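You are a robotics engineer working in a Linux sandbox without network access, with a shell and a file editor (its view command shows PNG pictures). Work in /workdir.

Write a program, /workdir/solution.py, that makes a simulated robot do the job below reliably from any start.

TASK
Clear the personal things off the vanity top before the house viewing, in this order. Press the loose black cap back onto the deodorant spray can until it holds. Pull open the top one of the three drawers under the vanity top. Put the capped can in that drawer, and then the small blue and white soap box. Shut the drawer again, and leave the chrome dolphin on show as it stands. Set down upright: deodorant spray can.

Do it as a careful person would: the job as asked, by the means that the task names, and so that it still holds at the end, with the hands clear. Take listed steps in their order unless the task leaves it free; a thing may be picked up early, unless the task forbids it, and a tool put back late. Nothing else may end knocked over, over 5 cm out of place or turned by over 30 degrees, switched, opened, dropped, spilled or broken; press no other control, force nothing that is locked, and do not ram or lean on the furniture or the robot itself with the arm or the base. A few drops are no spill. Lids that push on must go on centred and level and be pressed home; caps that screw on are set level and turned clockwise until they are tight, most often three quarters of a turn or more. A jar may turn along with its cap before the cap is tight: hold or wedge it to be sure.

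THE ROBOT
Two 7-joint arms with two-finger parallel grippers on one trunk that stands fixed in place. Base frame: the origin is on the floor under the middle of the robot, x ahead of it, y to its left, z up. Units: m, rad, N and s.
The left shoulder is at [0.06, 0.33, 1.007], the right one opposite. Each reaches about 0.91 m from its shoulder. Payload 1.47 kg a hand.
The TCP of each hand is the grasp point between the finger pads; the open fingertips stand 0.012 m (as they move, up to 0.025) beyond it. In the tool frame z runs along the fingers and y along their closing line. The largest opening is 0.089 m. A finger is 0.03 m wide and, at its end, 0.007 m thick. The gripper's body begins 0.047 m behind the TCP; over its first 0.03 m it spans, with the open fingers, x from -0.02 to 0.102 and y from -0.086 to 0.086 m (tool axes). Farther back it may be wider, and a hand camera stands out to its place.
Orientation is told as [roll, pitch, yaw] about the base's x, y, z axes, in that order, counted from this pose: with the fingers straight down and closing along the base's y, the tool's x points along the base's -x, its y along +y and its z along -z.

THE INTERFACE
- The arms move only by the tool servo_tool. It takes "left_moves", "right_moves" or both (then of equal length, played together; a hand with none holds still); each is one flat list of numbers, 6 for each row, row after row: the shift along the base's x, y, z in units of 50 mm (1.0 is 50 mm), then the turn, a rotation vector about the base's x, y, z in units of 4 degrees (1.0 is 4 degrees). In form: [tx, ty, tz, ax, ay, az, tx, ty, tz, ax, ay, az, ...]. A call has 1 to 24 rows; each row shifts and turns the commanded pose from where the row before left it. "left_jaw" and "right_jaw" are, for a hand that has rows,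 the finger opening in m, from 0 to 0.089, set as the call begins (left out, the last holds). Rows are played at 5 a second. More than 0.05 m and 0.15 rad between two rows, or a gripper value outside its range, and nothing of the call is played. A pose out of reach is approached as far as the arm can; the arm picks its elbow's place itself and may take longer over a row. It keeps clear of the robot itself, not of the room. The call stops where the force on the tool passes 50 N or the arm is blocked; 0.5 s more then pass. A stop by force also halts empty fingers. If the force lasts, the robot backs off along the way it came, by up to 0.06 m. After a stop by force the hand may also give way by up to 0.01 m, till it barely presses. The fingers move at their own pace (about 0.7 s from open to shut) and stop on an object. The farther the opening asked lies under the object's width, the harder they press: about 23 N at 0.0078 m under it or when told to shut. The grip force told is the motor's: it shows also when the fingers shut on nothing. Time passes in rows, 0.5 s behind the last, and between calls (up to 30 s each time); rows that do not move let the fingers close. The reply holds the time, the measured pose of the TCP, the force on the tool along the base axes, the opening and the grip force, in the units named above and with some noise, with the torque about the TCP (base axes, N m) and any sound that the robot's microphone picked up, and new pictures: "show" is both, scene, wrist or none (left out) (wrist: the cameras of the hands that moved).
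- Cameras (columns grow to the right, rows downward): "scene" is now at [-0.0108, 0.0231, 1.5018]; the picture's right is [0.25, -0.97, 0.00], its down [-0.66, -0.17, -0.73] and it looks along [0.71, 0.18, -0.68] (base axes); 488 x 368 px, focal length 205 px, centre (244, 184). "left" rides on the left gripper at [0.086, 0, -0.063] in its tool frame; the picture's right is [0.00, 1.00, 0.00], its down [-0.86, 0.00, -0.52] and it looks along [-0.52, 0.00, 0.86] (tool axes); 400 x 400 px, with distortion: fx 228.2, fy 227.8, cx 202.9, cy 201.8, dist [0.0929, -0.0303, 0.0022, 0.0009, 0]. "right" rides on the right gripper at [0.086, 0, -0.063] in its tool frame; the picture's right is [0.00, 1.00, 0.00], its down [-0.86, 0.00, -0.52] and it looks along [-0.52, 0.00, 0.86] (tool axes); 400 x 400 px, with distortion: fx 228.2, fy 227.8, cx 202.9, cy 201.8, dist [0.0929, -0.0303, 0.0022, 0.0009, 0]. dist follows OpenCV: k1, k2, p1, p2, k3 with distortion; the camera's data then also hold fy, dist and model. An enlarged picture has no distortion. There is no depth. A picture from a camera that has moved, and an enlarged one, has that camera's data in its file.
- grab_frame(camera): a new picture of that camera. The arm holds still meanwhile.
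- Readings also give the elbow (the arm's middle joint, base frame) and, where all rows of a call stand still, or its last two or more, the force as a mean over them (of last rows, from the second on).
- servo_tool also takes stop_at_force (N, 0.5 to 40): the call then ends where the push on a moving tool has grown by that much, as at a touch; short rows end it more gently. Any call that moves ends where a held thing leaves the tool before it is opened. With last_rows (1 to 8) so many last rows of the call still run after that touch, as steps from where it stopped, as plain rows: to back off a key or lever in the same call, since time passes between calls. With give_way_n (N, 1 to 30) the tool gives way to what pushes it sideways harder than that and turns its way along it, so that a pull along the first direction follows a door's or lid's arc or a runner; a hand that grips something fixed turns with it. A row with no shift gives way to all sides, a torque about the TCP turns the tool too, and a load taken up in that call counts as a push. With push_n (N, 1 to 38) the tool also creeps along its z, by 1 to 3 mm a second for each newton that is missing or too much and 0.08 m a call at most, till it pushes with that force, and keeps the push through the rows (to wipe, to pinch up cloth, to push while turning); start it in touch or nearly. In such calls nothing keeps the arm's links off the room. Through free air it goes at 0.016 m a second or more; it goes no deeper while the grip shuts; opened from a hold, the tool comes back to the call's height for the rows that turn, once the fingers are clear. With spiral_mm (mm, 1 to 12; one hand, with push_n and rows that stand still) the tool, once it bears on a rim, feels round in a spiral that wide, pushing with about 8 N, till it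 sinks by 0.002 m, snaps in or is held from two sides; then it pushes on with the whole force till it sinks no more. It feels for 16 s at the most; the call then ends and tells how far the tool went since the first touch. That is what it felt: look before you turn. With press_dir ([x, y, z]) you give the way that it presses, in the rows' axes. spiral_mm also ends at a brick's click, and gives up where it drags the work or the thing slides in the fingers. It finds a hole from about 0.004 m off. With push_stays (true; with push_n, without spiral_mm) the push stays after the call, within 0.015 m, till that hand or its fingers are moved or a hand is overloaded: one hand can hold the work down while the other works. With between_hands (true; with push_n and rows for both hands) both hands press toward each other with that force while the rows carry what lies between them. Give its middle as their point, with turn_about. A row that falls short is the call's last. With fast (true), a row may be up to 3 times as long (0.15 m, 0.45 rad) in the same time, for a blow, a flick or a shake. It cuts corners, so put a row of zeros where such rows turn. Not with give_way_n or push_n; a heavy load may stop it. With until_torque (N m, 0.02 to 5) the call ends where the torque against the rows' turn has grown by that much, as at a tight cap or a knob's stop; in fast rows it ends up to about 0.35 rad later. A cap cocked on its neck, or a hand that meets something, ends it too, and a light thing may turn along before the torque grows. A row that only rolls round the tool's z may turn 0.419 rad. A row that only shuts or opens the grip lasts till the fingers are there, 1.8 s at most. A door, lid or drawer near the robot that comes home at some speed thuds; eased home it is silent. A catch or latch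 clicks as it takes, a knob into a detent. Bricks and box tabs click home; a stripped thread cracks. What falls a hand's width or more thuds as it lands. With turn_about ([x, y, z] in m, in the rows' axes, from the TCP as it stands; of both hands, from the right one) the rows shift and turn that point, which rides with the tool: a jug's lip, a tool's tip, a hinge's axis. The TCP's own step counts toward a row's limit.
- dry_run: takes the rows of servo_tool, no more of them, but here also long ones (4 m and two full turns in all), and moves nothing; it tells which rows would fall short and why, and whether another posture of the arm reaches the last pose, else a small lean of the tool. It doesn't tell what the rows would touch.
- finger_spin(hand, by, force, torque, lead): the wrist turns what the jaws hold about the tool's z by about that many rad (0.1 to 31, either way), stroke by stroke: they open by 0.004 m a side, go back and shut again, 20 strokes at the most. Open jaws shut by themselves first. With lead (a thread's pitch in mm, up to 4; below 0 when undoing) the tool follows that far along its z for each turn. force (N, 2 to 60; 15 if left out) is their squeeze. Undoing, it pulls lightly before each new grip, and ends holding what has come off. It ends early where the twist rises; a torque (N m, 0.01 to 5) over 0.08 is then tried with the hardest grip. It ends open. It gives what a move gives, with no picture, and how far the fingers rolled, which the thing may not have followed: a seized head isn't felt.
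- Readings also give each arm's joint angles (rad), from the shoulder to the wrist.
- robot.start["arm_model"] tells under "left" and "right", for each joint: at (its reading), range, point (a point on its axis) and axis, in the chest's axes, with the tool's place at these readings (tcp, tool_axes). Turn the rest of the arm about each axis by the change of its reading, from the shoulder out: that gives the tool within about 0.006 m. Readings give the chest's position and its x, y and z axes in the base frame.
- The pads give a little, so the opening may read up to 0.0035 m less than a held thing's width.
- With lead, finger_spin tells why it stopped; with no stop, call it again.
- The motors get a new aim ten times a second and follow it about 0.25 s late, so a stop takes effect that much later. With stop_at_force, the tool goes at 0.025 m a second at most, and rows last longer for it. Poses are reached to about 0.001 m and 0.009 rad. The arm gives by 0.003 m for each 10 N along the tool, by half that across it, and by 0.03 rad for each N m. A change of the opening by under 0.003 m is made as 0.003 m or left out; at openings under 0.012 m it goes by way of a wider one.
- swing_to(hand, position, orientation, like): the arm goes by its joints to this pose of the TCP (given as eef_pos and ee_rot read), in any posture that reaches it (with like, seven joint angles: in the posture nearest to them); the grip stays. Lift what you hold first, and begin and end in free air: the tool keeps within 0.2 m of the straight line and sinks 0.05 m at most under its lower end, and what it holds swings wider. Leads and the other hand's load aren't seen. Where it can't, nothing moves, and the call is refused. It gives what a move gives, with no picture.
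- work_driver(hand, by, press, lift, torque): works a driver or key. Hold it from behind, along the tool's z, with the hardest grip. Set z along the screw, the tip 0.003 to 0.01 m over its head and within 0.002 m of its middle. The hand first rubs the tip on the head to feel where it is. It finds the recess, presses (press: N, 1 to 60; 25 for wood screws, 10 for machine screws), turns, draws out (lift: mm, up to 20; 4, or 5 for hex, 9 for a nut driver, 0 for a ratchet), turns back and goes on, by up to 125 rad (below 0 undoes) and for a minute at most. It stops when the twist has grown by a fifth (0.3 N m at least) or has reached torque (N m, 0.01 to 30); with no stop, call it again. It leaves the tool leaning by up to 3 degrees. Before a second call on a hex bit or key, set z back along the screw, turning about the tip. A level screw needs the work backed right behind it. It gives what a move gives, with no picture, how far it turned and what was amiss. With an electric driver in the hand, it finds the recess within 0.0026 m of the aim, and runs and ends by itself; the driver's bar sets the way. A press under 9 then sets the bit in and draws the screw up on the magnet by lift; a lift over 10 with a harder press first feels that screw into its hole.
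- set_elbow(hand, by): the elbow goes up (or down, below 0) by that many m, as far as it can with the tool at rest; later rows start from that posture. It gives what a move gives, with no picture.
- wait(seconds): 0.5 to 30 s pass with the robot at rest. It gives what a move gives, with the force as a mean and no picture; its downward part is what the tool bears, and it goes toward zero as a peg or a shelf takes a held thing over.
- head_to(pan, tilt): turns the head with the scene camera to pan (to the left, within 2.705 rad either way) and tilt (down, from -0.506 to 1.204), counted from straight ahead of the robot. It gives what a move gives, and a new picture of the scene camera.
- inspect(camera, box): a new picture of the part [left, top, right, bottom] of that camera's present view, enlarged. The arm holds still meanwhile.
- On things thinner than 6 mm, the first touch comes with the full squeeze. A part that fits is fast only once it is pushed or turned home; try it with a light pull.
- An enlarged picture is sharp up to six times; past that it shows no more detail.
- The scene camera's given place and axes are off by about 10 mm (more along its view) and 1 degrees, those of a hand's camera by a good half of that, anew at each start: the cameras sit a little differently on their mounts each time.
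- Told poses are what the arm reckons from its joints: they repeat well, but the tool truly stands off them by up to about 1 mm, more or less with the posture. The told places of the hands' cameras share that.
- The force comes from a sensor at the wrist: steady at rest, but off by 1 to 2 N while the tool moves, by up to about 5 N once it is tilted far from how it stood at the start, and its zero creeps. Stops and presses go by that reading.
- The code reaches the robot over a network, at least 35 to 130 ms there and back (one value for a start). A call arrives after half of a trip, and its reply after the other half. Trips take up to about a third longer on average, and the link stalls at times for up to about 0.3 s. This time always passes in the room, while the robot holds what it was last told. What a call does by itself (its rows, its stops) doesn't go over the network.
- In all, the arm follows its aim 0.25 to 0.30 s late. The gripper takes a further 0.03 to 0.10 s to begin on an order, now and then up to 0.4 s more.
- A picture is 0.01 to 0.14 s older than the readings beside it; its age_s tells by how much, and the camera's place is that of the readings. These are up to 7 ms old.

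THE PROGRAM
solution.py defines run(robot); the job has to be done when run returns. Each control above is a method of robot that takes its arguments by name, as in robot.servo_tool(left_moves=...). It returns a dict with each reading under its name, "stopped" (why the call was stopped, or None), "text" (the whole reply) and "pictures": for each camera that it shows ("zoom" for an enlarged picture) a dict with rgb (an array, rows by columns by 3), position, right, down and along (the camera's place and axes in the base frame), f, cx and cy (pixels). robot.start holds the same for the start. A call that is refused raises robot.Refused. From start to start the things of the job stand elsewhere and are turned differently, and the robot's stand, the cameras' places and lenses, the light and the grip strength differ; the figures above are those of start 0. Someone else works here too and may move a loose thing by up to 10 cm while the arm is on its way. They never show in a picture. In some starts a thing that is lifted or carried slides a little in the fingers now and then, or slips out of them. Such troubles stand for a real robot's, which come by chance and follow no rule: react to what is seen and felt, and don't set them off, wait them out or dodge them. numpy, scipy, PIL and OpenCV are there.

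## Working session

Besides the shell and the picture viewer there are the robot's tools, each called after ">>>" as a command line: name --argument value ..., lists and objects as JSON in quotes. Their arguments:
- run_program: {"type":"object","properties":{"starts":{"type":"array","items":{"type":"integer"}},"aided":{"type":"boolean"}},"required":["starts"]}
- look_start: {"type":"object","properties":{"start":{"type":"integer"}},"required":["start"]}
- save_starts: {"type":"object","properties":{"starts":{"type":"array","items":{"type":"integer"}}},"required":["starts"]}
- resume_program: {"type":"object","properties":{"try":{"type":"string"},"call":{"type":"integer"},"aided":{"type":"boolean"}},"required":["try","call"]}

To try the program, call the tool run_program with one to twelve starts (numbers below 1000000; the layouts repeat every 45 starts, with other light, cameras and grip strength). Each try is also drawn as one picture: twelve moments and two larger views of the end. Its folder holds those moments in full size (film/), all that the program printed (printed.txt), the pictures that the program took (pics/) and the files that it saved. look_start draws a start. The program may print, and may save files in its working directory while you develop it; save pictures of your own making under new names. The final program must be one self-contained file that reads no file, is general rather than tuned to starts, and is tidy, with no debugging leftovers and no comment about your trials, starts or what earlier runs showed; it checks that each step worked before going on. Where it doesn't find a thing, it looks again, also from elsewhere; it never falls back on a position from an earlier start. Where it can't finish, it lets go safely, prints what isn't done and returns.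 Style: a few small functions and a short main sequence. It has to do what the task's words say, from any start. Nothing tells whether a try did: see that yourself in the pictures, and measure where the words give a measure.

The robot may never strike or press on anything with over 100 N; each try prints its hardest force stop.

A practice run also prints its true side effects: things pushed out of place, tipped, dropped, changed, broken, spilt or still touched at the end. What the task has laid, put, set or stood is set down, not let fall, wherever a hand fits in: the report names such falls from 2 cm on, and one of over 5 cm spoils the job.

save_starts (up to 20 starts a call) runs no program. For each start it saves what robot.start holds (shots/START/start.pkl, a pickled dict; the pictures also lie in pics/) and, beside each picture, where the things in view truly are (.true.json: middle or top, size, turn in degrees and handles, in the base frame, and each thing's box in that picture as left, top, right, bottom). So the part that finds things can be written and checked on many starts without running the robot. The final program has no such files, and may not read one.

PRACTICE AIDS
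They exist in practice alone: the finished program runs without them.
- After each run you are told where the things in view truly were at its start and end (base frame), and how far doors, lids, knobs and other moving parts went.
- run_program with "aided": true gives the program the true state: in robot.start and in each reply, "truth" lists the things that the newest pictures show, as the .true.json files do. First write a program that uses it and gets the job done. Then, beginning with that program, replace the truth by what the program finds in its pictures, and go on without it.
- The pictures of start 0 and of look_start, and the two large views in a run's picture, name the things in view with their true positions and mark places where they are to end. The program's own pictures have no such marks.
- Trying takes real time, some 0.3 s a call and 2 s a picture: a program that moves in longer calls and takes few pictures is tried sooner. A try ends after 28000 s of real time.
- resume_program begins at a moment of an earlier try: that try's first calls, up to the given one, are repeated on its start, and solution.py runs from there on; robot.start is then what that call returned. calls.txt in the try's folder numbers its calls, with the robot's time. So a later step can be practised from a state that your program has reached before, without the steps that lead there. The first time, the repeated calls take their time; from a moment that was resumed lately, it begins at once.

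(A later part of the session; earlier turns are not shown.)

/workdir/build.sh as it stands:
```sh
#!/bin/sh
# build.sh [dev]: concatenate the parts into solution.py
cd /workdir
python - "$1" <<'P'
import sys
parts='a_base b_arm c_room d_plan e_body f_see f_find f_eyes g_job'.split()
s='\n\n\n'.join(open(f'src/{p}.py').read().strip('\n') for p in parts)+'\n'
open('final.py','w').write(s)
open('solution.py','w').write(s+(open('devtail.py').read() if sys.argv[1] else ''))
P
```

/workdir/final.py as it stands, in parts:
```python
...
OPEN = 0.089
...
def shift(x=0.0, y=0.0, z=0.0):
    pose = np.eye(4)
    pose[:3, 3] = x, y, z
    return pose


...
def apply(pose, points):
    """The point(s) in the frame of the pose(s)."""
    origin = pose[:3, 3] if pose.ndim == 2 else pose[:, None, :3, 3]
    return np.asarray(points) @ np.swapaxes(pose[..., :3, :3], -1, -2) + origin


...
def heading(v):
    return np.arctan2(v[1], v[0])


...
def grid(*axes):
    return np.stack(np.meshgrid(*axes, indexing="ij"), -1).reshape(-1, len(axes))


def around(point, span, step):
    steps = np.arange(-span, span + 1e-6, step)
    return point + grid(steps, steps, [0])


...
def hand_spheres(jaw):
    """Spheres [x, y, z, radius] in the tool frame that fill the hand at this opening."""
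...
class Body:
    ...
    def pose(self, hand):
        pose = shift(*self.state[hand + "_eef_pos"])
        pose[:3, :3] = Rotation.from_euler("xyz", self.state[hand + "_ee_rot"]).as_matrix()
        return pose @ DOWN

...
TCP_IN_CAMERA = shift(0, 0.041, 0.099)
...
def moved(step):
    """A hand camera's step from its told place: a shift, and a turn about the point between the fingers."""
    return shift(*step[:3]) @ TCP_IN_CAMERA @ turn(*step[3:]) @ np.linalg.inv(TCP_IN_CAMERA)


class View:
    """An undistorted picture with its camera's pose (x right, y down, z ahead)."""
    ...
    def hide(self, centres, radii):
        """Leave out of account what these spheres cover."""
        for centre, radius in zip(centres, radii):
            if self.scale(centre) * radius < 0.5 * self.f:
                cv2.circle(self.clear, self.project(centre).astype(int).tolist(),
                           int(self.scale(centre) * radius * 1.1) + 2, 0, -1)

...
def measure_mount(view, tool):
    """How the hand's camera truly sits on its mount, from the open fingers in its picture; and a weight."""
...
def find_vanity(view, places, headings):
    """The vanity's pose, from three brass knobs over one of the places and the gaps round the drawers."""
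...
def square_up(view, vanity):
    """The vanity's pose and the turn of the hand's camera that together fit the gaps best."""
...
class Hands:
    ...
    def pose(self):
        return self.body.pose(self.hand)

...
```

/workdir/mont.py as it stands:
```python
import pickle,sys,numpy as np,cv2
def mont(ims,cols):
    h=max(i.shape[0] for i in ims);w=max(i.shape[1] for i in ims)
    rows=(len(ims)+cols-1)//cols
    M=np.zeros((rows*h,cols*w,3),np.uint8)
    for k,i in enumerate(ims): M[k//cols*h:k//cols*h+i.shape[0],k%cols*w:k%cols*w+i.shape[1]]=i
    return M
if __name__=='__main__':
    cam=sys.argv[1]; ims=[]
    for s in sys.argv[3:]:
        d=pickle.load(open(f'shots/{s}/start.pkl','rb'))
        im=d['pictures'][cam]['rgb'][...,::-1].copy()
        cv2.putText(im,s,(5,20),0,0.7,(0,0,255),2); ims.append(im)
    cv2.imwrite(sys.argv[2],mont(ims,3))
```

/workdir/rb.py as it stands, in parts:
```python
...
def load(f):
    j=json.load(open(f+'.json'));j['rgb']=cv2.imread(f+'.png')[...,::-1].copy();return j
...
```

```bash
cd /workdir; sed -n '25,80p' runs/050_start342/calls.txt | cut -c1-260; cat runs/050_start342/printed.txt; cat src/c_room.py; cat devtail.py
```

```text
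25 66.4 s inspect
26 69.4 s swing_to
27 71.8 s swing_to
28 73.0 s servo_tool
29 75.1 s servo_tool
30 75.2 s inspect
31 76.8 s servo_tool
32 78.4 s servo_tool
33 78.5 s inspect
34 81.7 s servo_tool
35 81.8 s inspect
36 83.3 s servo_tool
37 84.5 s servo_tool
38 86.9 s servo_tool
39 88.5 s servo_tool
40 88.5 s inspect
41 90.7 s servo_tool
42 92.2 s servo_tool
43 95.8 s servo_tool
44 97.0 s servo_tool
45 98.4 s servo_tool
46 100.2 s servo_tool
47 100.2 s inspect
48 102.4 s servo_tool
49 104.0 s servo_tool
50 107.5 s servo_tool
51 108.7 s servo_tool
52 111.3 s servo_tool
53 112.0 s servo_tool
54 113.9 s servo_tool
55 115.4 s servo_tool
56 117.0 s servo_tool
57 119.2 s swing_to
58 121.3 s swing_to
59 122.7 s servo_tool
60 123.7 s servo_tool
61 123.7 s inspect
62 123.8 s inspect
63 150.7 s inspect
64 154.5 s inspect
65 155.7 s inspect
66 157.9 s swing_to
67 160.4 s swing_to
68 162.9 s swing_to
69 164.7 s swing_to
70 167.2 s swing_to
71 169.1 s servo_tool
72 170.1 s servo_tool
73 170.2 s inspect
74 170.3 s inspect
75 185.5 s inspect
76 200.4 s inspect
77 204.3 s inspect
78 205.7 s inspect
79 207.9 s swing_to
80 210.3 s swing_to
Not done (not found: can): cap the can, open the drawer, put the can in, put the soap box in
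# ---------------------------------------------------------------- what is in the way

FURNITURE = [  # x, y and z ranges in the vanity's frame
    ((0.0, 0.6), (-1.2, 1.2), (0.78, TOP_Z)),       # top
    ((0.015, 0.6), (0.19, 1.2), (0.0, 0.78)),       # cabinet left of, right of and under the drawer
    ((0.015, 0.6), (-1.2, -0.19), (0.0, 0.78)),
    ((0.0, 0.6), (-0.19, 0.19), (0.0, 0.56)),
    ((0.438, 0.6), (-1.2, 1.2), (TOP_Z, 2.0)),      # back wall and its mirror
    ((0.422, 0.6), (-1.2, 1.2), (0.98, 2.0)),
    ((-1.0, 0.0), (-1.2, -0.54), (0.0, 0.87)),      # side wing, its taps and its wall
    ((-0.5, 0.0), (-1.2, -0.85), (TOP_Z, 1.04)),
    ((-1.5, 0.6), (-1.2, -1.0), (TOP_Z, 2.0)),
    ((0.04, 0.45), (0.28, 0.83), (TOP_Z, 0.87)),    # basin and its taps
    ((0.27, 0.45), (0.42, 0.68), (TOP_Z, 1.02)),
    ((0.2, 0.45), (-1.0, -0.75), (TOP_Z, 1.3)),     # vase and its flowers
    ((0.05, 0.45), (-1.0, -0.6), (1.3, 2.0)),
    ((-0.45, 0.6), (0.93, 1.4), (0.0, 1.1)),        # chest at the left end
]
DRAWER = [  # the same for the shut drawer: floor, sides, front wall and front panel
    ((0.03, 0.39), (-0.19, 0.19), (0.565, FLOOR_Z)),
    ((0.03, 0.39), (0.177, 0.195), (0.565, 0.705)),
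    ((0.03, 0.39), (-0.195, -0.177), (0.565, 0.705)),
    ((0.028, 0.055), (-0.215, 0.215), (0.565, 0.705)),
    ((0.021, 0.041), (-0.215, 0.215), (0.715, 0.78)),
]
PLATE = ((-0.2, 0.162), (-0.462, 0.462), (0.68, 0.74))
TRUNK = [PLATE, ((-0.13, -0.05), (-0.04, 0.04), (0.74, 1.5)), ((-0.15, 0.06), (-0.1, 0.1), (1.42, 1.6))]
SIZES = {"cap": (2 * RADIUS, 2 * RADIUS, CAP_H), "can": (2 * RADIUS, 2 * RADIUS, CAN_H),
         "capped can": (2 * RADIUS, 2 * RADIUS, CAP_SEAT + CAP_H),
         "soap box": SOAP, "dolphin": DOLPHIN, "brush": BRUSH}
ROUND = ("cap", "can", "capped can")

Solid = namedtuple("Solid", "pose half rounding")  # a box whose edges along its z are rounded


def solid(frame, ranges, rounding=0.0):
    low, high = np.array(ranges, float).T
    return Solid(frame @ shift(*(low + high) / 2), (high - low) / 2 - (rounding, rounding, 0), rounding)


def thing_solid(name, pose, margin=0.0):
    """A thing's pose has its origin in the middle of its foot."""
    x, y, z = SIZES[name]
    rounding = (RADIUS if name in ROUND else 0.02 if name == "dolphin" else 0.004) + margin
    x, y = x / 2 + margin, y / 2 + margin
    return solid(pose, ((-x, x), (-y, y), (-margin, z + margin)), rounding)


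def distance(points, body):
    out = np.maximum(np.abs((points - body.pose[:3, 3]) @ body.pose[:3, :3]) - body.half, 0)
    flat = np.maximum(np.hypot(out[..., 0], out[..., 1]) - body.rounding, 0)
    return np.hypot(flat, out[..., 2])


def upright(pose):
    return pose[2, 2] > 0.97


def lying(pose):
    """Whether a thing lies on its side or leans."""
    return bool(abs(pose[2, 2]) < 0.97)


def rolling(name, pose):
    return name in ROUND and lying(pose)


def middle(name, pose):
    return pose[..., :3, 3] + pose[..., :3, 2] * SIZES[name][2] / 2


def height(name, pose):
    x, y, z = np.abs(pose[2, :3]) * SIZES[name]
    return z + (np.hypot(x, y) if name in ROUND else x + y)


def summit(name, pose):
    return middle(name, pose) + (0, 0, height(name, pose) / 2)


def foot(name, pose):
    return middle(name, pose) - (0, 0, height(name, pose) / 2)


def resting(name, pose):
    """A thing that is turned as in the pose and rests on the level at the origin."""
    return shift(*-foot(name, pose)) @ pose


def in_drawer(pose):
    return bool(pose[2, 3] < TOP_Z - 0.05)


class Room:
    """What is known so far: the vanity's pose, how far the drawer is out, and the loose things."""

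    def __init__(self):
        self.vanity, self.out, self.things = None, 0.0, {}
        self.clutter, self.brushes, self.homes = [], [], []  # in the drawer's frame; brushes first lay at homes

    def drawer(self):
        return self.vanity @ shift(-self.out)

    def knob(self):
        return self.drawer() @ shift(z=KNOB_Z[0])

    def ahead(self):
        return heading(self.vanity[:3, 0])

    def place(self, name):
        """Where a thing's middle is in the vanity's frame."""
        return apply(np.linalg.inv(self.vanity), middle(name, self.things[name]))

    def note(self, name, pose):
        """Remember where a thing is, and forget the others that it rules out."""
        for other in ("can", "cap") if name == "capped can" else ("capped can",) if name == "can" else ():
            self.things.pop(other, None)
        self.things[name] = pose

    def forget_top(self):
        """Forget the things that are to be cleared off the top, before looking for them anew."""
        self.things = {name: pose for name, pose in self.things.items() if in_drawer(pose) or name == "dolphin"}

    def strays(self):
        """The brushes that have been pushed off their places, each with its place."""
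        ends = grid((-BRUSH[0] / 2, BRUSH[0] / 2), [0], [0])
        gaps = np.reshape([np.linalg.norm(apply(pose, ends) - apply(home, ends), axis=1).max()
                           for pose in self.brushes for home in self.homes], (len(self.brushes), len(self.homes)))
        return [(self.brushes[i], self.homes[j]) for i, j in zip(*linear_sum_assignment(gaps ** 2))
                if gaps[i, j] > 0.04]

    def pulled(self, first, last):
        """How far a move from one pose to another has drawn the drawer out."""
        return (first - last)[:3, 3] @ self.vanity[:3, 0]

    def slide_to(self, out):
        """Move the drawer, and with it the things inside."""
        along = shift(*(self.out - out) * self.vanity[:3, 0])
        self.things = {name: along @ pose if in_drawer(pose) else pose for name, pose in self.things.items()}
        self.out = out

    def walls(self):
        return [solid(self.drawer(), ranges) for ranges in DRAWER[1:]]

    def loose(self, skip=()):
        return [body._replace(pose=self.drawer() @ body.pose) for body in self.clutter] + [
            thing_solid(name, pose, 0.01 if name == "dolphin" else 0.003)
            for name, pose in self.things.items() if name not in skip]

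    def solids(self, skip=()):
        drawer = [] if "drawer" in skip else [solid(self.drawer(), ranges) for ranges in DRAWER]
        return [solid(self.vanity, ranges) for ranges in FURNITURE] + drawer + self.loose(skip)

    def travel(self):
        """How far the drawer can come out before its front nears the robot's own plate."""
        front = apply(self.vanity, [(0.021, y, 0.71) for y in np.linspace(-0.215, 0.215, 44)])
        plate = solid(np.eye(4), PLATE)
        return next((out for out in np.arange(0.275, 0.1, -0.005)
                     if distance(front - out * self.vanity[:3, 0], plate).min() > 0.008), 0.1)



# ======== development only ========
import pickle,sys,traceback,time
LOG=[];NOTE=[];JOB=[]
def note(*a): NOTE.append(f"{JOB[0].body.state['t']:.0f} "+' '.join(str(x) for x in a))
def wrap(cls,name,after):
    f=getattr(cls,name) if cls else globals()[name]
    def g(*a,**k):
        r=f(*a,**k);after(r,*a,**k);return r
    setattr(cls,name,g) if cls else globals().__setitem__(name,g)
wrap(Hands,'__init__',lambda r,s,robot:JOB.append(s))
def _call(r,s,control,**a):
    if control in('inspect','head_to'):
        J=JOB[0];cam=a.get('camera','scene');fr=sys._getframe(2);st=[]
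        while fr and len(st)<3:
            if fr.f_code.co_name not in('g','look','<listcomp>','<lambda>'): st.append(fr.f_code.co_name+(' '+str(fr.f_locals['name']) if 'name' in fr.f_locals and not st else ''))
            fr=fr.f_back
        M=J.eyes.mounts.get(cam)
        LOG.append(dict(name=st[0],cam=cam,pic=r['pictures'].get('zoom') or r['pictures'][cam],state={k:v for k,v in s.state.items() if k not in('pictures','text','truth','arm_model')},truth=r.get('truth'),
          vanity=J.room.vanity,out=J.room.out,things=dict(J.room.things),load=J.load and tuple(J.load),brushes=[tuple(b) for b in J.room.clutter],
          mount=moved(J.eyes.mount(cam)) if M else np.eye(4)))
    if r.get('stopped') and 'as much as was asked' not in r['stopped']: note('STOP',r['stopped'][:150]);print(' STOP',s.state['t'],r['stopped'][:120])
    if r.get('heard'): note('heard',r['heard'])
    for k in r:
        if 'reach' in k or 'short' in k: note('REACH',k,r[k])
    if control=='servo_tool' and 'push_n' in a: note('push',a['push_n'],[np.round(r[h+'_force'],1) for h in HANDS if h+'_moves' in a])
wrap(Body,'call',_call)
def _best(r,s,name,poses,turnable): LOG[-1].setdefault('scores',[]).append((name,round(float(r[0]),2),r[1]))
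wrap(Clues,'best_of',_best)
def _note(r,s,name,pose):
    V=np.linalg.inv(s.vanity)@pose;e=''
    for t in (LOG[-1]['truth'] or []):
        if t['name']=={'cap':'lid','can':'deodorant can','capped can':'deodorant can','dolphin':'chrome dolphin'}.get(name,name): e=f"err {((middle(name,pose)-t['centre'])[:2]*1e3).round()} tilt {t['tilt']}"
    note(f'#{len(LOG)-1}',LOG[-1]['name'],'->',name,foot(name,V).round(3),V[2,2].round(1),max([x[1] for x in LOG[-1].get('scores',[]) if x[0]==name] or [0]),e)
wrap(Room,'note',_note)
wrap(Room,'slide_to',lambda r,s,out: note('out',round(out,4)) if sys._getframe(2).f_code.co_name!='slide_with' else 0)
wrap(Hands,'lower',lambda r,s,pose,above:note('lower',round(r,4),((s.pose()-pose)[:3,3]*1e3).round(1)))
for n in('carry','drag','slide'):
    wrap(Planner,n,lambda r,s,*a,n=n:note(n,a[0],r and (r.hand,round(float(r.cost),1),[round(float(lean(r.poses[k])),2) for k in('pick','place','touch','hook','grip') if k in r.poses])))
_init=Failed.__init__
def _failed(s,*a):
    _init(s,*a);note('FAILED',*a);print(' trouble',JOB[0].body.state['t'],f'#{len(LOG)-1}',str(a[0])[:100])
Failed.__init__=_failed
_run=run
def run(robot):
    t=time.time()
    try: _run(robot)
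    except Exception: traceback.print_exc(file=sys.stdout)
    print(' t',JOB[0].body.state['t'],'pics',len(LOG),f'real {time.time()-t:.0f}')
    pickle.dump(LOG,open('log.pkl','wb'));open('notes.txt','w').write('\n'.join(NOTE)+'\n')
```

```bash
cd /workdir; grep -n "def view" -A32 src/d_plan.py; grep -n "KNOB_Z =\|KNOB_Z," src/*.py; cat src/e_body.py; cat > solution.py <<'E'
import pickle
def run(robot):
    print(robot.start['text'])
    pickle.dump(robot.start,open('now.pkl','wb'))
    r=robot.head_to(pan=-0.2,tilt=1.0)
    r=robot.grab_frame(camera='right');r=robot.grab_frame(camera='left')
    print(r.get('truth'))
E
```

```text
110:    def view(self, point, back, azimuth, tilt, hands=HANDS):
111-        """A pose that points the hand at a place from this far back, about from the given direction."""
112-        swerves = np.array([(a, t) for a in np.arange(-1.2, 1.3, 0.2) for t in np.arange(-0.2, 0.5, 0.1)])
113-        poses = np.array([aim(point, azimuth + a, tilt + t) @ shift(z=-back) for a, t in swerves])
114-        plans = []
115-        for hand in hands:
116-            _, high, costs = self.approach(hand, poses, poses, OPEN)
117-            costs += swerves ** 2 @ (2, 8)
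118-            k = np.argmin(costs)
119-            plans.append(Plan(costs[k], hand, high[k], dict(back=poses[k])))
120-        return cheapest(plans)
121-
122-    def carry(self, name, goals, goal_costs, onto=None):
123-        """The cheapest way for one hand to take a thing and set it down at one of the goal poses."""
124-        return cheapest(self.carry_with(hand, name, goals, goal_costs, onto) for hand in HANDS if len(goals))
125-
126-    def carry_with(self, hand, name, goals, goal_costs, onto):
127-        """Rate the ways to pick up and to set down singly, then try the best pairs that share a hold."""
128-        holds, kinds, picks = grips(name, self.room.things[name])
129-        loads, backs = np.array([load_spheres(name, hold) for hold in holds]), picks @ shift(z=-LOOK_BACK)
130-        q_pick, q_high, pick_costs = self.approach(hand, picks, backs, JAW[name], (name,))
131-        pick_costs += 0.6 * (lean(picks) - 0.4) ** 2
132-        usable = np.unique(kinds[np.isfinite(pick_costs)])
133-        if not len(usable):
134-            return None
135-        pairs = grid(usable, np.arange(len(goals)))
136-        held, targets = pairs[np.linspace(0, len(pairs) - 1, min(len(pairs), 30000)).astype(int)].T
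137-        places = goals[targets] @ holds[held]
138-        q_place, place_costs = self.set_down(hand, name, places, loads[held], goals[0], onto)
139-        i, j = np.concatenate([grid(np.flatnonzero((kinds == kind) & np.isfinite(pick_costs)),
140-                                    np.flatnonzero((held == kind) & np.isfinite(place_costs)))
141-                               for kind in usable]).T
142-        costs = pick_costs[i] + place_costs[j] + goal_costs[targets[j]]
src/a_base.py:21:TOP_Z, FLOOR_Z, KNOB_Z = 0.85, 0.596, (0.68, 0.47, 0.26)
src/f_find.py:24:    pixels = view.project(places[:, None] + np.outer(KNOB_Z, (0, 0, 1)))
# ---------------------------------------------------------------- moving

class Body:
    """The robot's controls, in terms of poses."""

    def __init__(self, robot):
        self.robot, self.state, self.heard = robot, dict(robot.start), ""
        self.arms = {hand: Arm(robot.start, hand) for hand in HANDS}

    def call(self, control, **arguments):
        reply = getattr(self.robot, control)(**arguments)
        self.state.update(reply)
        self.heard += reply.get("heard", "")
        return reply

    def pose(self, hand):
        pose = shift(*self.state[hand + "_eef_pos"])
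        pose[:3, :3] = Rotation.from_euler("xyz", self.state[hand + "_ee_rot"]).as_matrix()
        return pose @ DOWN

    def joints(self, hand):
        return np.array(self.state[hand + "_joint angles"])

    def width(self, hand):
        return self.state[hand + "_grip_width"]

    def play(self, hand, rows, **options):
        """Play rows of [shift, rotation vector]; returns why they were stopped, or None."""
        rows = np.asarray(rows) / np.repeat([0.05, np.radians(4)], 3)
        for first in range(0, len(rows), 24):
            options[hand + "_moves"] = rows[first:first + 24].ravel().tolist()
            if self.call("servo_tool", **options)["stopped"]:
                break
        return self.state["stopped"]

    def move(self, hand, goal, step=0.04, **options):
        """Go straight to the goal pose and settle there."""
        offset, rotation = difference(self.pose(hand), goal)
        count = int(1 + max(np.linalg.norm(offset) / step, np.linalg.norm(rotation) / (3 * step)))
        return self.play(hand, [np.r_[offset, rotation] / count] * count + [np.zeros(6)], **options)

    def grip(self, hand, jaw):
        self.play(hand, np.zeros((3, 6)), **{hand + "_jaw": jaw})
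        return self.width(hand)

    def swing(self, hand, q):
        """Go to a posture by the joints, in steps short enough for the tool to stay near a line."""
        arm, first = self.arms[hand], self.joints(hand)
        steps = int(1 + np.abs(q - first)[:6].max() / 1.1)
        for like in np.linspace(first, q, steps + 1)[1:]:
            pose = arm.links(like[None])[1][0] @ DOWN
            self.call("swing_to", hand=hand, position=pose[:3, 3].tolist(), like=like.tolist(),
                      orientation=Rotation.from_matrix(pose[:3, :3]).as_euler("xyz").tolist())
```

>>> resume_program --try "runs/050_start340" --call 358 --aided true

```text
start 340: the program ran to its end; ended at 896 s after 3 calls; force stops 0; side effects: none; picture: runs/051_start340/film.png
truly, at the start (base frame, m): deodorant can middle [0.632, -0.013, 0.927], turned -16.0 degrees; vanity top drawer middle [0.743, 0.01, 0.638], slid to 0.0 (shut 0.0, open 0.293); soap box middle [0.888, 0.069, 0.867], turned 117.0 degrees
truly, at the end (base frame, m): deodorant can middle [0.601, -0.122, 0.673], turned -72.0 degrees; vanity top drawer middle [0.633, 0.01, 0.638], slid to 0.1098 (shut 0.0, open 0.293); vanity top drawer top [0.694, 0.01, 0.596], turned -90.0 degrees; lid middle [0.601, -0.122, 0.74], turned 139.0 degrees; makeup brush middle [0.675, -0.032, 0.612], turned -2.0 degrees; vanity middle drawer middle [0.745, 0.01, 0.429], slid to 0.0 (shut 0.0, open 0.293)
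truly, parts that move: vanity top drawer slides from 0 (shut) to 293 (open) mm: 0 at the start, 0 to 275 on the way, 109.8 at the end; window basin cold tap turns from 0 (shut) to 90 (open) degrees: 0 at the start, 0 to 0 on the way, 0 at the end; window basin hot tap turns from 0 (shut) to 90 (open) degrees: 0 at the start, 0 to 0 on the way, 0 at the end; side basin cold tap turns from 0 (shut) to 90 (open) degrees: 0 at the start, 0 to 0 on the way, 0 at the end; vanity middle drawer slides from 0 (shut) to 293 (open) mm: 0 at the start, 0 to 0 on the way, 0 at the end; side basin right door turns from 0 (shut) to 100 (open) degrees: 0 at the start, 0 to 0 on the way, 0 at the end
t: 894.0
left_eef_pos: [0.4385, -0.0165, 0.6945]
left_ee_rot: [-0.004, -0.75, 0.075]
left_force: [1.5, 0.3, 0.2]
left_torque: [-0.02, 0.17, 0.04]
left_grip_width: 0.0596
left_finger_force: 0.0
left_joint angles: [1.632, 0.855, -0.808, 2.145, -1.477, 0.113, -0.483]
left_elbow: [0.083, 0.0831, 1.172]
right_eef_pos: [-0.0774, -0.7346, 1.1484]
right_ee_rot: [0.061, 0.035, 2.276]
right_force: [-0.2, 0.4, -0.1]
right_torque: [-0.06, -0.04, 0.03]
right_grip_width: 0.06
right_finger_force: 0.1
right_joint angles: [-1.831, -0.199, -0.058, 1.749, -0.014, 1.522, -1.021]
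right_elbow: [0.059, -0.3231, 1.3049]
left joints allow a turn about the tool's z of: [2.443, -5.76]
chest position: [0.0001, 0.0001, 1.007]
chest axes: [[1.0, 0.0, 0.0], [0.0, 1.0, -0.0001], [0.0, 0.0001, 1.0]]
head pan, tilt: [-0.22, 0.799]
stopped in row 5 (left hand): the force on the tool changed by as much as was asked; the commanded pose now lies on the row's line, as far along as the tool got
[{'name': 'deodorant can', 'centre': [0.601, -0.122, 0.673], 'size': [0.048, 0.048, 0.154], 'yaw': -72.0, 'tilt': 0, 'foot_top_z': [0.596, 0.75]}, {'name': 'vanity top drawer', 'centre': [0.633, 0.01, 0.638], 'handles': [[0.472, 0.01, 0.68]], 'moves': 'slides', 'axis': [-1.0, 0.0, 0.0], 'now': 0.1098, 'shut_open': [0.0, 0.293]}, {'name': 'vanity top drawer', 'top': [0.694, 0.01, 0.596], 'size': [0.354, 0.327], 'yaw': -90.0}, {'name': 'lid', 'centre': [0.601, -0.122, 0.74], 'size': [0.048, 0.048, 0.043], 'yaw': 139.0, 'tilt': 0, 'foot_top_z': [0.719, 0.762]}, {'name': 'makeup brush', 'centre': [0.675, -0.032, 0.612], 'size': [0.173, 0.031, 0.031], 'yaw': -2.0, 'tilt': 0, 'foot_top_z': [0.596, 0.627]}, {'name': 'vanity middle drawer', 'centre': [0.745, 0.01, 0.429], 'handles': [[0.582, 0.01, 0.467]], 'moves': 'slides', 'axis': [-1.0, 0.0, 0.0], 'now': 0.0, 'shut_open': [0.0, 0.293]}]
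```

>>> save_starts --starts '[340,342]'

```text
shots/340: start.pkl, pics/000_scene.true.json, pics/000_right.true.json, pics/000_left.true.json
shots/342: start.pkl, pics/000_scene.true.json, pics/000_right.true.json, pics/000_left.true.json
```

```bash
cd /workdir; ./build.sh; ls runs/050_start340 runs/050_start340/pics | head -40; ls runs/051_start340/pics; sed -n 1,75p src/f_find.py; cat shots/340/pics/000_scene.true.json | head -60
```

```text
runs/050_start340:
calls.txt
film
film.png
pics
printed.txt
solution.py

runs/050_start340/pics:
000_left.json
000_left.png
000_right.json
000_right.png
000_scene.json
000_scene.png
001_zoom.json
001_zoom.png
006_zoom.json
006_zoom.png
011_scene.json
011_scene.png
019_zoom.json
019_zoom.png
025_zoom.json
025_zoom.png
026_zoom.json
026_zoom.png
027_zoom.json
027_zoom.png
029_zoom.json
029_zoom.png
031_zoom.json
031_zoom.png
032_zoom.json
032_zoom.png
037_zoom.json
037_zoom.png
041_zoom.json
041_zoom.png
044_zoom.json
409_scene.json
409_scene.png
410_right.json
410_right.png
411_left.json
411_left.png


# ---------------------------------------------------------------- finding the vanity

GAPS = joined([segment((0.021, y, 0.2), (0.021, y, 0.76), 28) for y in (0.215, -0.215)] +
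              [segment((0.021, -0.2, z), (0.021, 0.2, z), 20) for z in (0.571, 0.375)])


def nudged(vanity, step):
    return vanity @ shift(*step[:2]) @ turn(z=step[2])


def golden(view, size):
    """How much yellower than their surroundings spots of this many pixels are."""
    red, green, blue = np.moveaxis(view.rgb + 10, 2, 0)
    yellow = blur(np.log((red + green) / 2 / blue), size / 5)
    return cv2.morphologyEx(yellow, cv2.MORPH_TOPHAT, np.ones((int(2 * size) | 1,) * 2))


def find_vanity(view, places, headings):
    """The vanity's pose, from three brass knobs over one of the places and the gaps round the drawers."""
    size = 0.03 * view.scale(places.mean(0) + (0, 0, KNOB_Z[1]))
    gold = blur(cv2.dilate(golden(view, size), np.ones((int(size / 2) | 1,) * 2)), 1)
    pixels = view.project(places[:, None] + np.outer(KNOB_Z, (0, 0, 1)))
    knobs = np.cbrt((sample(gold, pixels) * view.shows(pixels)).prod(1))
    near = np.arange(-0.012, 0.013, 0.004)
    poses = spread_over(places[knobs.argmax()] + grid(near, near, [0]), spins(headings))
    pixels, normals, _ = view.outline(GAPS, poses)
    guess = poses[np.sqrt(np.clip(view.groove(pixels, normals), 0, 20) * view.shows(pixels)).sum(1).argmax()]
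    step, misses, lengths = fit(view, GAPS, lambda step: nudged(guess, step), np.array([0.02, 0.02, 0.05]),
                                (4, 2), view.groove, 2.0)
    return nudged(guess, step) if knobs.max() > 0.12 and (misses < 1.5) @ lengths > 0.45 * lengths.sum() else None


def square_up(view, vanity):
    """The vanity's pose and the turn of the hand's camera that together fit the gaps best."""
    def pose_of(step):
        return view.seen_after(np.r_[0, 0, 0, step[3:]], nudged(vanity, step))

    step, _, _ = fit(view, GAPS, pose_of, np.r_[0.02, 0.02, 0.05, [0.012] * 3], (3, 2, 1.5), view.groove, 2.0)
    return nudged(vanity, step), np.r_[0, 0, 0, step[3:]]


# ---------------------------------------------------------------- finding things

FLOOR_CELLS = grid(np.linspace(0.072, 0.368, 75), np.linspace(-0.156, 0.156, 79), [FLOOR_Z + 0.007])
FLOOR_MAP = 75, 79
DOLPHIN_BODY = [(0.015, 0, 0.01), (-0.02, 0, 0.012), (-0.055, 0, 0.03), (-0.04, 0, 0.06),
                (0.0, 0, 0.115), (0.03, 0, 0.115), (0.055, 0, 0.117)]
BRUSH_SIDE = np.array([(-0.084, 0.003, 0.004), (-0.066, 0.0065, 0.006), (0.011, 0.007, 0.011),
                       (0.048, 0.0115, 0.014), (0.08, 0.025, 0.017)])  # along its handle, ferrule and head


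def ring(radius, z, end):
    """A rim: it shows where its side faces the camera, or its end does (upper 1, lower -1, none 0)."""
    out, along = TURNS[:, :3, 0], TURNS[:, :3, 1]
    faces = np.stack([out, np.tile((0, 0, end), (len(out), 1)) if end else out], 1)
    return Edges(radius * out + (0, 0, z), radius * along * np.pi / 12, faces)


def box_edges(half):
    parts = []
    for a, b, along in (np.roll(np.eye(3), k, 0) for k in range(3)):
        for i, j in grid((-1, 1), (-1, 1)):
            middle, run = (i * a + j * b) * half + (0, 0, SOAP[2] / 2), along * (half - 0.005)
            parts.append(segment(middle - run, middle + run, int(along @ half / 0.005), (i * a, j * b)))
    return parts


def shape(name, distance_from_axis):
    """A thing's edges in its own frame; a round one as they show from the side of its x axis."""
    if name == "soap box":
        stripe = segment((-0.04, -0.003, SOAP[2]), (0.04, -0.003, SOAP[2]), 10, [(0, 0, 1)] * 2)
        return joined(box_edges(SOAP / 2 - (0.0015, 0.001, 0.001)) + [stripe])
    if name == "dolphin":
{"time_s": 0.0, "things": [{"name": "deodorant can", "centre": [0.632, -0.013, 0.927], "size": [0.048, 0.048, 0.154], "yaw": -16.0, "tilt": 0, "foot_top_z": [0.85, 1.004], "box": [183, 109, 201, 144]}, {"name": "vanity top drawer", "centre": [0.743, 0.01, 0.638], "handles": [[0.582, 0.01, 0.68]], "moves": "slides", "axis": [-1.0, 0.0, 0.0], "now": 0.0, "shut_open": [0.0, 0.293], "box": [148, 147, 241, 191]}, {"name": "soap box", "centre": [0.888, 0.069, 0.867], "size": [0.092, 0.062, 0.034], "yaw": 117.0, "tilt": 0, "foot_top_z": [0.85, 0.884], "box": [157, 96, 180, 115]}]}
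```

View /workdir/runs/050_start340/pics/019_zoom.png

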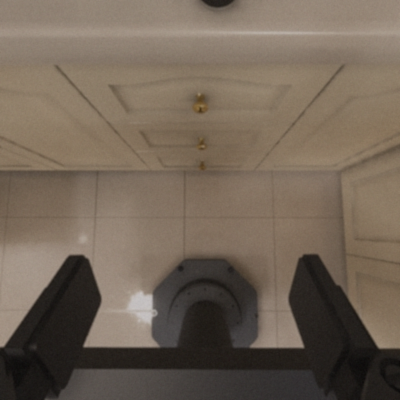

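View /workdir/runs/051_start340/pics/411_left.png

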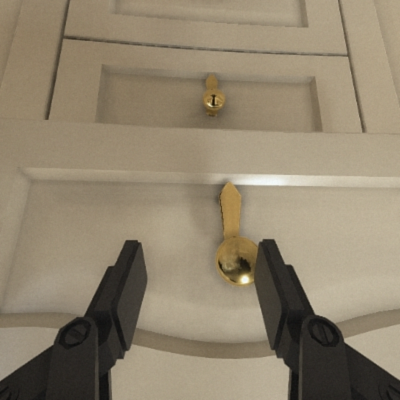

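```bash
cd /workdir; cat runs/050_start340/pics/019_zoom.json; cat runs/050_start340/pics/011_scene.json; grep -n "class View" -A75 src/f_see.py; grep -n "def measure_mount" -B3 -A32 src/*.py; sed -n 1,30p runs/050_start340/calls.txt; cat dev.py
```

```text
{"position": [0.3606, 0.0059, 1.1009], "right": [0.0055, -1.0, -0.004], "down": [-0.9944, -0.005, -0.1058], "along": [0.1058, 0.0046, -0.9944], "f": 239.1, "cx": 203.0, "cy": 202.6, "age_s": 0.051}{"position": [-0.013, -0.0199, 1.497], "right": [-0.2185, -0.9758, 0.0], "down": [-0.7, 0.1567, -0.6967], "along": [0.6799, -0.1522, -0.7173], "f": 194.5, "cx": 244.0, "cy": 184.0, "age_s": 0.027}20:class View:
21-    """An undistorted picture with its camera's pose (x right, y down, z ahead)."""
22-
23-    def __init__(self, picture, mount=np.eye(4)):
24-        self.pose = shift(*picture["position"])
25-        self.pose[:3, :3] = np.transpose([picture["right"], picture["down"], picture["along"]])
26-        self.pose = self.pose @ mount
27-        self.f, self.centre = picture["f"], np.array([picture["cx"], picture["cy"]])
28-        self.rgb = blur(picture["rgb"].astype(np.float32), 0.8)
29-        self.gray, self.size = self.rgb.mean(2), np.array(self.rgb.shape[1::-1])
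30-        self.clear = np.ones_like(self.gray)
31-
32-    def shrunk(self, point, scale):
33-        """A copy with at most this many pixels per metre at the point."""
34-        small, factor = copy(self), min(scale / self.scale(point), 1.0)
35-        small.rgb, small.gray, small.clear = (
36-            cv2.resize(image, None, fx=factor, fy=factor, interpolation=cv2.INTER_AREA)
37-            for image in (self.rgb, self.gray, self.clear))
38-        small.f, small.centre, small.size = self.f * factor, self.centre * factor, self.size * factor
39-        return small
40-
41-    def seen_after(self, step, pose):
42-        """Where a pose would seem to be if the camera were moved by this step."""
43-        return self.pose @ np.linalg.inv(self.pose @ moved(step)) @ pose
44-
45-    def project(self, points):
46-        local = (points - self.pose[:3, 3]) @ self.pose[:3, :3]
47-        return local[..., :2] / np.maximum(local[..., 2:], 1e-3) * self.f + self.centre
48-
49-    def scale(self, point):
50-        """Pixels per metre at a point."""
51-        return self.f / max((point - self.pose[:3, 3]) @ self.pose[:3, 2], 1e-3)
52-
53-    def frames(self, pixels):
54-        return ((pixels > 2) & (pixels < self.size - 2)).all(-1)
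55-
56-    def shows(self, pixels):
57-        return self.frames(pixels) & (sample(self.clear, pixels) > 0.9)
58-
59-    def screened(self, points, solids, margin):
60-        """Which of the points have one of the solids within the margin of their line of sight."""
61-        rays = points + np.linspace(0.03, 0.9, 70)[:, None, None] * (self.pose[:3, 3] - points)
62-        return np.any([distance(rays, body).min(0) <= margin for body in solids], 0)
63-
64-    def hide(self, centres, radii):
65-        """Leave out of account what these spheres cover."""
66-        for centre, radius in zip(centres, radii):
67-            if self.scale(centre) * radius < 0.5 * self.f:
68-                cv2.circle(self.clear, self.project(centre).astype(int).tolist(),
69-                           int(self.scale(centre) * radius * 1.1) + 2, 0, -1)
70-
71-    def hide_thing(self, name, pose):
72-        x, y, z = SIZES[name]
73-        rim = TURNS[:, :3, 0] * RADIUS if name in ROUND else grid((-x / 2, x / 2), (-y / 2, y / 2), [0])
74-        pixels = self.project(apply(pose, np.vstack([rim - (0, 0, 0.002), rim + (0, 0, z)]) * (1.12, 1.12, 1)))
75-        cv2.fillConvexPoly(self.clear, cv2.convexHull(pixels.clip(-9999, 9999).astype(np.int32)), 0)
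76-
77-    def outline(self, edges, poses):
78-        """Pixels and normals of the edges at the pose(s), and their lengths where they face the camera."""
79-        turned = np.swapaxes(poses[..., :3, :3], -1, -2)
80-        points = edges.points @ turned + poses[..., None, :3, 3]
81-        pixels = self.project(points)
82-        along = self.project(points + edges.along @ turned) - pixels
83-        sight = (self.pose[:3, 3] - points) @ poses[..., :3, :3]
84-        facing = ((sight[..., None, :] * edges.faces).sum(-1) >= 0).any(-1)
85-        return pixels, unit(along[..., ::-1] * (1, -1)), np.linalg.norm(along, axis=-1) * facing
86-
87-    def step(self, pixels, normals):
88-        """How much the colour changes across the pixels."""
89-        planes = np.moveaxis(self.rgb, 2, 0)
90-        change = [sample(plane, pixels + normals) - sample(plane, pixels - normals) for plane in planes]
91-        return np.sqrt(np.mean(np.square(change), 0))
92-
93-    def rise(self, pixels, normals):
94-        return sample(self.gray, pixels + 0.7 * normals) - sample(self.gray, pixels - 0.7 * normals)
95-
src/f_see.py-147-    return steps, np.where(peak[:, 0] > least, np.abs(misses(steps)), np.inf), lengths
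src/f_see.py-148-
src/f_see.py-149-
src/f_see.py:150:def measure_mount(view, tool):
src/f_see.py-151-    """How the hand's camera truly sits on its mount, from the open fingers in its picture; and a weight."""
src/f_see.py-152-    edges, smooth = finger_edges(), blur(np.log(view.gray + 15), 1.5)
src/f_see.py-153-    slips = grid(*[np.arange(-34, 35, 2)] * 2)[:, None]
src/f_see.py-154-    guesses = []
src/f_see.py-155-    for depth in np.arange(-0.018, 0.0181, 0.003):
src/f_see.py-156-        pixels, normals, _ = view.outline(edges, view.seen_after([0, 0, depth, 0, 0, 0], tool))
src/f_see.py-157-        outside, inside = (sample(smooth, pixels + slips + side * normals) for side in (3, -3))
src/f_see.py-158-        contrast = (outside - inside).mean(1)
src/f_see.py-159-        slip = slips[contrast.argmax(), 0] * (TCP_IN_CAMERA[2, 3] - depth) / view.f
src/f_see.py-160-        guesses.append((contrast.max(), *-slip, depth, 0, 0, 0))
src/f_see.py-161-    guess = np.array(max(guesses)[1:])
src/f_see.py-162-    step, misses, _ = fit(view, edges, lambda step: view.seen_after(guess + step, tool),
src/f_see.py-163-                          np.repeat([0.008, 0.007], 3), (6, 3, 2), view.rise)
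src/f_see.py-164-    return guess + step, np.full(6, max(np.minimum(misses, 2).mean(), 0.08) ** -4)
src/f_see.py-165-
src/f_see.py-166-
1 0.1 s inspect
2 2.4 s swing_to
3 4.5 s swing_to
4 6.6 s swing_to
5 6.8 s inspect
6 9.0 s swing_to
7 11.0 s swing_to
8 13.0 s swing_to
9 14.3 s head_to
10 17.1 s swing_to
11 19.6 s swing_to
12 21.9 s swing_to
13 23.2 s servo_tool
14 25.1 s servo_tool
15 25.2 s inspect
16 27.6 s servo_tool
17 29.3 s swing_to
18 30.6 s servo_tool
19 31.6 s servo_tool
20 31.8 s inspect
21 31.9 s inspect
22 46.6 s inspect
23 61.3 s inspect
24 63.5 s inspect
25 64.6 s inspect
26 70.5 s swing_to
27 71.8 s servo_tool
28 73.7 s servo_tool
29 73.9 s inspect
30 75.8 s servo_tool
import pickle,glob,sys,os,time,json
exec(''.join(open(f'/workdir/src/{f}.py').read() for f in('a_base','b_arm','c_room','d_plan','e_body','f_see','f_find','f_eyes','g_job')))
from mont import mont
def logs(run,starts=None):
    for f in sorted(glob.glob(f'/workdir/runs/{run:03d}_start*/log.pkl'),key=lambda f:int(f.split('start')[1].split('/')[0])):
        s=int(f.split('start')[1].split('/')[0])
        if starts is None or s in starts: yield s,pickle.load(open(f,'rb'))
def toolpose(l):
    h=l['cam'];p=shift(*l['state'][h+'_eef_pos']);p[:3,:3]=Rotation.from_euler('xyz',l['state'][h+'_ee_rot']).as_matrix();return p@DOWN
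def mounts(L,n=4):
    M={}
    for l in L:
        h=l['cam']
        if h!='scene' and l['pic']['f']<245 and l['state'][h+'_grip_width']>.088 and len(M.setdefault(h,[]))<n:
            M[h].append(measure_mount(View(l['pic']),toolpose(l)))
    return {h:moved(np.average([m[0] for m in ms],0,[m[1]**-4 for m in ms])) for h,ms in M.items()},M
def views(runs,starts=None):
    for run in runs:
        for s,L in logs(run,starts):
            f=f'/workdir/runs/{run:03d}_start{s}/mounts.pkl'
            if not os.path.exists(f): pickle.dump(mounts(L)[0],open(f,'wb'))
            M=pickle.load(open(f,'rb'))
            for i,l in enumerate(L):
                if l['cam']=='scene' or l['cam'] in M:
                    l.update(id=f'{run}/{s}/{i}',mount=M.get(l['cam'],np.eye(4)),T={t['name']:t for t in (l['truth'] or [])[::-1]});yield l
def mkview(l):
    v=View(l['pic'],l['mount'])
    if l['cam']!='scene':
        sp=hand_spheres(l['state'][l['cam']+'_grip_width']);v.hide(apply(toolpose(l),sp[:,:3]),sp[:,3])
    return v
def views2(runs,starts=None,name=None):
    for run in runs:
        for s,L in logs(run,starts):
            for i,l in enumerate(L):
                if name is None or l['name'].startswith(name):
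                    l.update(id=f'{run}/{s}/{i}',T={t['name']:t for t in (l['truth'] or [])[::-1]});yield l
def draw(v,im,name,P,col=(0,0,255)):
    sp,E=face_camera(v,name,P[None]);px,n,ln=v.outline(E,sp[0])
    for p,a,ok in zip(px,ln,v.shows(px)):
        if a>0 and abs(p).max()<9999: cv2.circle(im,(p-.5).round().astype(int).tolist(),1,col if ok else (255,200,0),-1)
def bgr(l,txt=''):
    im=l['pic']['rgb'][...,::-1].copy();cv2.putText(im,l['id']+' '+l['name']+' '+txt,(5,15),0,.5,(0,0,255));return im
```

```bash
cd /workdir; export OMP_NUM_THREADS=1 OPENBLAS_NUM_THREADS=1; cat > x11.py <<'E'
from dev import *
from PIL import Image
def pic(run,s,n):
    d=json.load(open(f'runs/{run:03d}_start{s}/pics/{n}.json'));d['rgb']=np.array(Image.open(f'runs/{run:03d}_start{s}/pics/{n}.png').convert('RGB'));return d
def toolof(p):
    # the tool's pose from the told camera pose
    return View(p).pose@TCP_IN_CAMERA
def vanity(run,s,show=False):
    names=sorted(os.path.basename(f)[:-5] for f in glob.glob(f'runs/{run:03d}_start{s}/pics/*.json'))
    zs=[n for n in names if 'zoom' in n];sc=[n for n in names if 'scene' in n and not n.startswith('000')]
    P=[pic(run,s,n) for n in zs[:3]]
    ms=[measure_mount(View(p),toolof(p)) for p in P]
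    k=int(np.argmin([abs(p['f']-P[2]['f'])+abs(p['cx']-P[2]['cx'])+abs(p['cy']-P[2]['cy']) for p in P[:2]]))
    m=np.average([ms[k][0],ms[2][0]],0,[ms[k][1],ms[2][1]])
    places = grid(np.arange(0.2, 1.0, 0.005), np.arange(-0.8, 0.8, 0.005), [0])
    V0=find_vanity(View(pic(run,s,[n for n in sc if n<zs[2]][-1])),places,np.arange(-1.3,1.3,0.03))
    v=View(P[2],moved(m));sp=hand_spheres(OPEN);v.hide(apply(toolof(P[2]),sp[:,:3]),sp[:,3])
    V1=find_vanity(v,around(V0[:3,3],0.08,0.003),heading(V0[:3,0])+np.arange(-0.15,0.15,0.015))
    V2,trim=square_up(v,V1)
    if show:
        print([ (np.round(x[0],4),round(x[1][0],1)) for x in ms],k)
    return V0,V1,V2,trim,v
if __name__=='__main__':
    r=vanity(50,340,True)
    for V in r[:3]: print(V[:3,3].round(4),round(heading(V[:3,0]),4))
    print(r[3].round(4))
E
python x11.py; grep -n "TCP_IN_CAMERA" src/*.py | head -3
```

```text
src/f_see.py:3:TCP_IN_CAMERA = shift(0, 0.041, 0.099)
src/f_see.py:17:    return shift(*step[:3]) @ TCP_IN_CAMERA @ turn(*step[3:]) @ np.linalg.inv(TCP_IN_CAMERA)
src/f_see.py:159:        slip = slips[contrast.argmax(), 0] * (TCP_IN_CAMERA[2, 3] - depth) / view.fTraceback (most recent call last):
  File "/workdir/x11.py", line 24, in <module>
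    r=vanity(50,340,True)
  File "/workdir/x11.py", line 19, in vanity
    V2,trim=square_up(v,V1)
            ~~~~~~~~~^^^^^^
  File "<string>", line 1110, in square_up
  File "<string>", line 1033, in fit
  File "<string>", line 1108, in pose_of
  File "<string>", line 1080, in nudged
ValueError: matmul: Input operand 0 does not have enough dimensions (has 0, gufunc core with signature (n?,k),(k,m?)->(n?,m?) requires 1)
```

```bash
cd /workdir; export OMP_NUM_THREADS=1 OPENBLAS_NUM_THREADS=1; sed -n 1,19p src/f_see.py; sed -n 95,148p src/f_see.py; cat runs/050_start340/pics/00[016]_[zlr]*.json; echo; python - <<'E'
import pickle,numpy as np
s=pickle.load(open('shots/340/start.pkl','rb'))
print(s['left_eef_pos'],s['left_ee_rot'],s['right_eef_pos'],s['right_ee_rot'])
E
```

```text
# ---------------------------------------------------------------- pictures

TCP_IN_CAMERA = shift(0, 0.041, 0.099)
Edges = namedtuple("Edges", "points along faces")  # samples, the stretch each stands for, the normals beside it


def blur(image, sigma):
    return cv2.GaussianBlur(image, (0, 0), sigma)


def sample(image, pixels):
    return map_coordinates(image, [pixels[..., 1] - 0.5, pixels[..., 0] - 0.5], order=1, mode="nearest")


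def moved(step):
    """A hand camera's step from its told place: a shift, and a turn about the point between the fingers."""
    return shift(*step[:3]) @ TCP_IN_CAMERA @ turn(*step[3:]) @ np.linalg.inv(TCP_IN_CAMERA)



    def groove(self, pixels, normals):
        sides = sample(self.gray, pixels + 2.5 * normals), sample(self.gray, pixels - 2.5 * normals)
        return np.minimum(*sides) - sample(self.gray, pixels)


def segment(first, last, count, faces=((0, 0, 0), (0, 0, 0))):
    first, last = np.array(first, float), np.array(last, float)
    return Edges(first + (last - first) * (np.arange(count)[:, None] + 0.5) / count,
                 np.tile((last - first) / count, (count, 1)), np.tile(np.array(faces, float), (count, 1, 1)))


def joined(parts):
    return Edges(*map(np.concatenate, zip(*parts)))


def finger_edges():
    """The outline of the fully open fingers in the tool frame."""
    lines = [((0.01479, 0.0497, 0.01099), (0.01479, 0.047, 0.01099), 4),
             ((0.01, 0.0444, 0.01232), (-0.01, 0.0444, 0.01232), 10),
             ((-0.01585, 0.0444, 0.007), (-0.01585, 0.0444, -0.02), 10),
             ((0.01479, 0.05116, -0.005), (0.01479, 0.05116, 0.009), 10)]
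    mirror = np.array([1, -1, 1])
    return joined([segment(b, a, count) for a, b, count in lines] +
                  [segment(mirror * a, mirror * b, count) for a, b, count in lines])


def fit(view, edges, pose_of, spread, reaches, response, least=3.0):
    """Small steps, expected within `spread`, that lay the edges at pose_of(steps) on those in the picture.

    Also returns each sample's miss in pixels (infinite without an edge) and its length in view.
    """
    steps = np.zeros(len(spread))
    for reach in reaches:
        pixels, normals, lengths = view.outline(edges, pose_of(steps))
        lengths = lengths * view.shows(pixels)
        offsets = np.linspace(-reach, reach, 41)
        strength = response(pixels[:, None] + offsets[:, None] * normals[:, None], normals[:, None])
        best = (strength * (1 - 0.5 * (offsets / reach) ** 2)).argmax(1)[:, None]
        peak = np.take_along_axis(strength, best, 1)
        crest = np.maximum(strength - 0.6 * peak, 1e-9) * (np.abs(offsets - offsets[best]) < 2)
        targets = pixels + normals * (crest @ offsets / crest.sum(1))[:, None]
        weights = np.sqrt(lengths / (lengths.mean() + 1e-9)) * np.clip(peak[:, 0] / least - 1, 0, 1)

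        def misses(trial):
            return ((view.project(apply(pose_of(trial), edges.points)) - targets) * normals).sum(1)

        def costs(trial):
            scaled = misses(trial) * weights * 6 / reach
            return np.r_[np.sign(scaled) * np.sqrt(np.log1p(scaled ** 2)), trial / spread]

        steps = least_squares(costs, steps, x_scale=spread, max_nfev=20).x
    return steps, np.where(peak[:, 0] > least, np.abs(misses(steps)), np.inf), lengths

{"position": [0.2634, 0.1767, 1.2159], "right": [-0.0014, 1.0, 0.0021], "down": [0.856, 0.0001, 0.5172], "along": [0.5172, 0.0026, -0.856], "f": 228.2, "cx": 202.9, "cy": 201.8, "fy": 227.8, "dist": [0.0929, -0.0303, 0.0022, 0.0009, 0], "model": "radial", "age_s": 0.051}{"position": [0.2648, -0.1726, 1.2301], "right": [0.0001, 1.0, 0.0011], "down": [0.8554, -0.0006, 0.518], "along": [0.518, 0.0009, -0.8554], "f": 228.2, "cx": 202.9, "cy": 201.8, "fy": 227.8, "dist": [0.0929, -0.0303, 0.0022, 0.0009, 0], "model": "radial", "age_s": 0.03}{"position": [0.2632, 0.1769, 1.2159], "right": [-0.0015, 1.0, 0.0024], "down": [0.8559, 0.0001, 0.5172], "along": [0.5172, 0.0029, -0.8559], "f": 239.1, "cx": 203.0, "cy": 202.6, "age_s": 0.037}{"position": [0.2648, -0.1725, 1.2301], "right": [-0.0001, 1.0, 0.0012], "down": [0.8554, -0.0005, 0.518], "along": [0.5181, 0.0011, -0.8554], "f": 239.1, "cx": 203.0, "cy": 202.6, "age_s": 0.027}
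[0.3493, 0.177, 1.1528] [0.002, 0.0, 0.0] [0.3515, -0.1724, 1.1668] [0.0, 0.0, -0.002]
```

```bash
cd /workdir; export OMP_NUM_THREADS=1 OPENBLAS_NUM_THREADS=1; python - <<'E'
s=open('x11.py').read()
s=s.replace("    return View(p).pose@TCP_IN_CAMERA\n","    C=shift(0.086,0,-0.0631);C[:3,:3]=np.transpose([(0,1,0),(-0.8557,0,-0.5175),(-0.5175,0,0.8557)]);return View(p).pose@np.linalg.inv(C)\n")
s=s.replace("""    k=int(np.argmin([abs(p['f']-P[2]['f'])+abs(p['cx']-P[2]['cx'])+abs(p['cy']-P[2]['cy']) for p in P[:2]]))
""","""    k=int(np.argmin([np.linalg.norm((m[0]-ms[2][0])) for m in ms[:2]]))
""")
s=s.replace("    V2,trim=","    if show: print([ (np.round(x[0],4),round(x[1][0],1)) for x in ms],k,V0,V1)\n    V2,trim=")
open('x11.py','w').write(s)
E
python x11.py
```

```text
[(array([ 0.0012, -0.0005, -0.0061,  0.0032,  0.0014,  0.0046]), np.float64(13940.3)), (array([ 0.0039,  0.0013,  0.0024,  0.0111, -0.0017,  0.0026]), np.float64(585.3)), (array([ 0.0039,  0.0012,  0.0024,  0.0071, -0.0017,  0.0031]), np.float64(84.6))] 1 [[ 0.99997521 -0.00704192  0.          0.57239101]
 [ 0.00704192  0.99997521  0.          0.00805095]
 [ 0.          0.          1.          0.        ]
 [ 0.          0.          0.          1.        ]] [[ 0.99988286 -0.015306    0.          0.58359821]
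 [ 0.015306    0.99988286  0.          0.00719916]
 [ 0.          0.          1.          0.        ]
 [ 0.          0.          0.          1.        ]]
[(array([ 0.0012, -0.0005, -0.0061,  0.0032,  0.0014,  0.0046]), np.float64(13940.3)), (array([ 0.0039,  0.0013,  0.0024,  0.0111, -0.0017,  0.0026]), np.float64(585.3)), (array([ 0.0039,  0.0012,  0.0024,  0.0071, -0.0017,  0.0031]), np.float64(84.6))] 1
[0.5724 0.0081 0.    ] 0.007
[0.5836 0.0072 0.    ] 0.0153
[0.5799 0.0077 0.    ] 0.0123
[ 0.      0.      0.     -0.0095 -0.0001 -0.0001]
```

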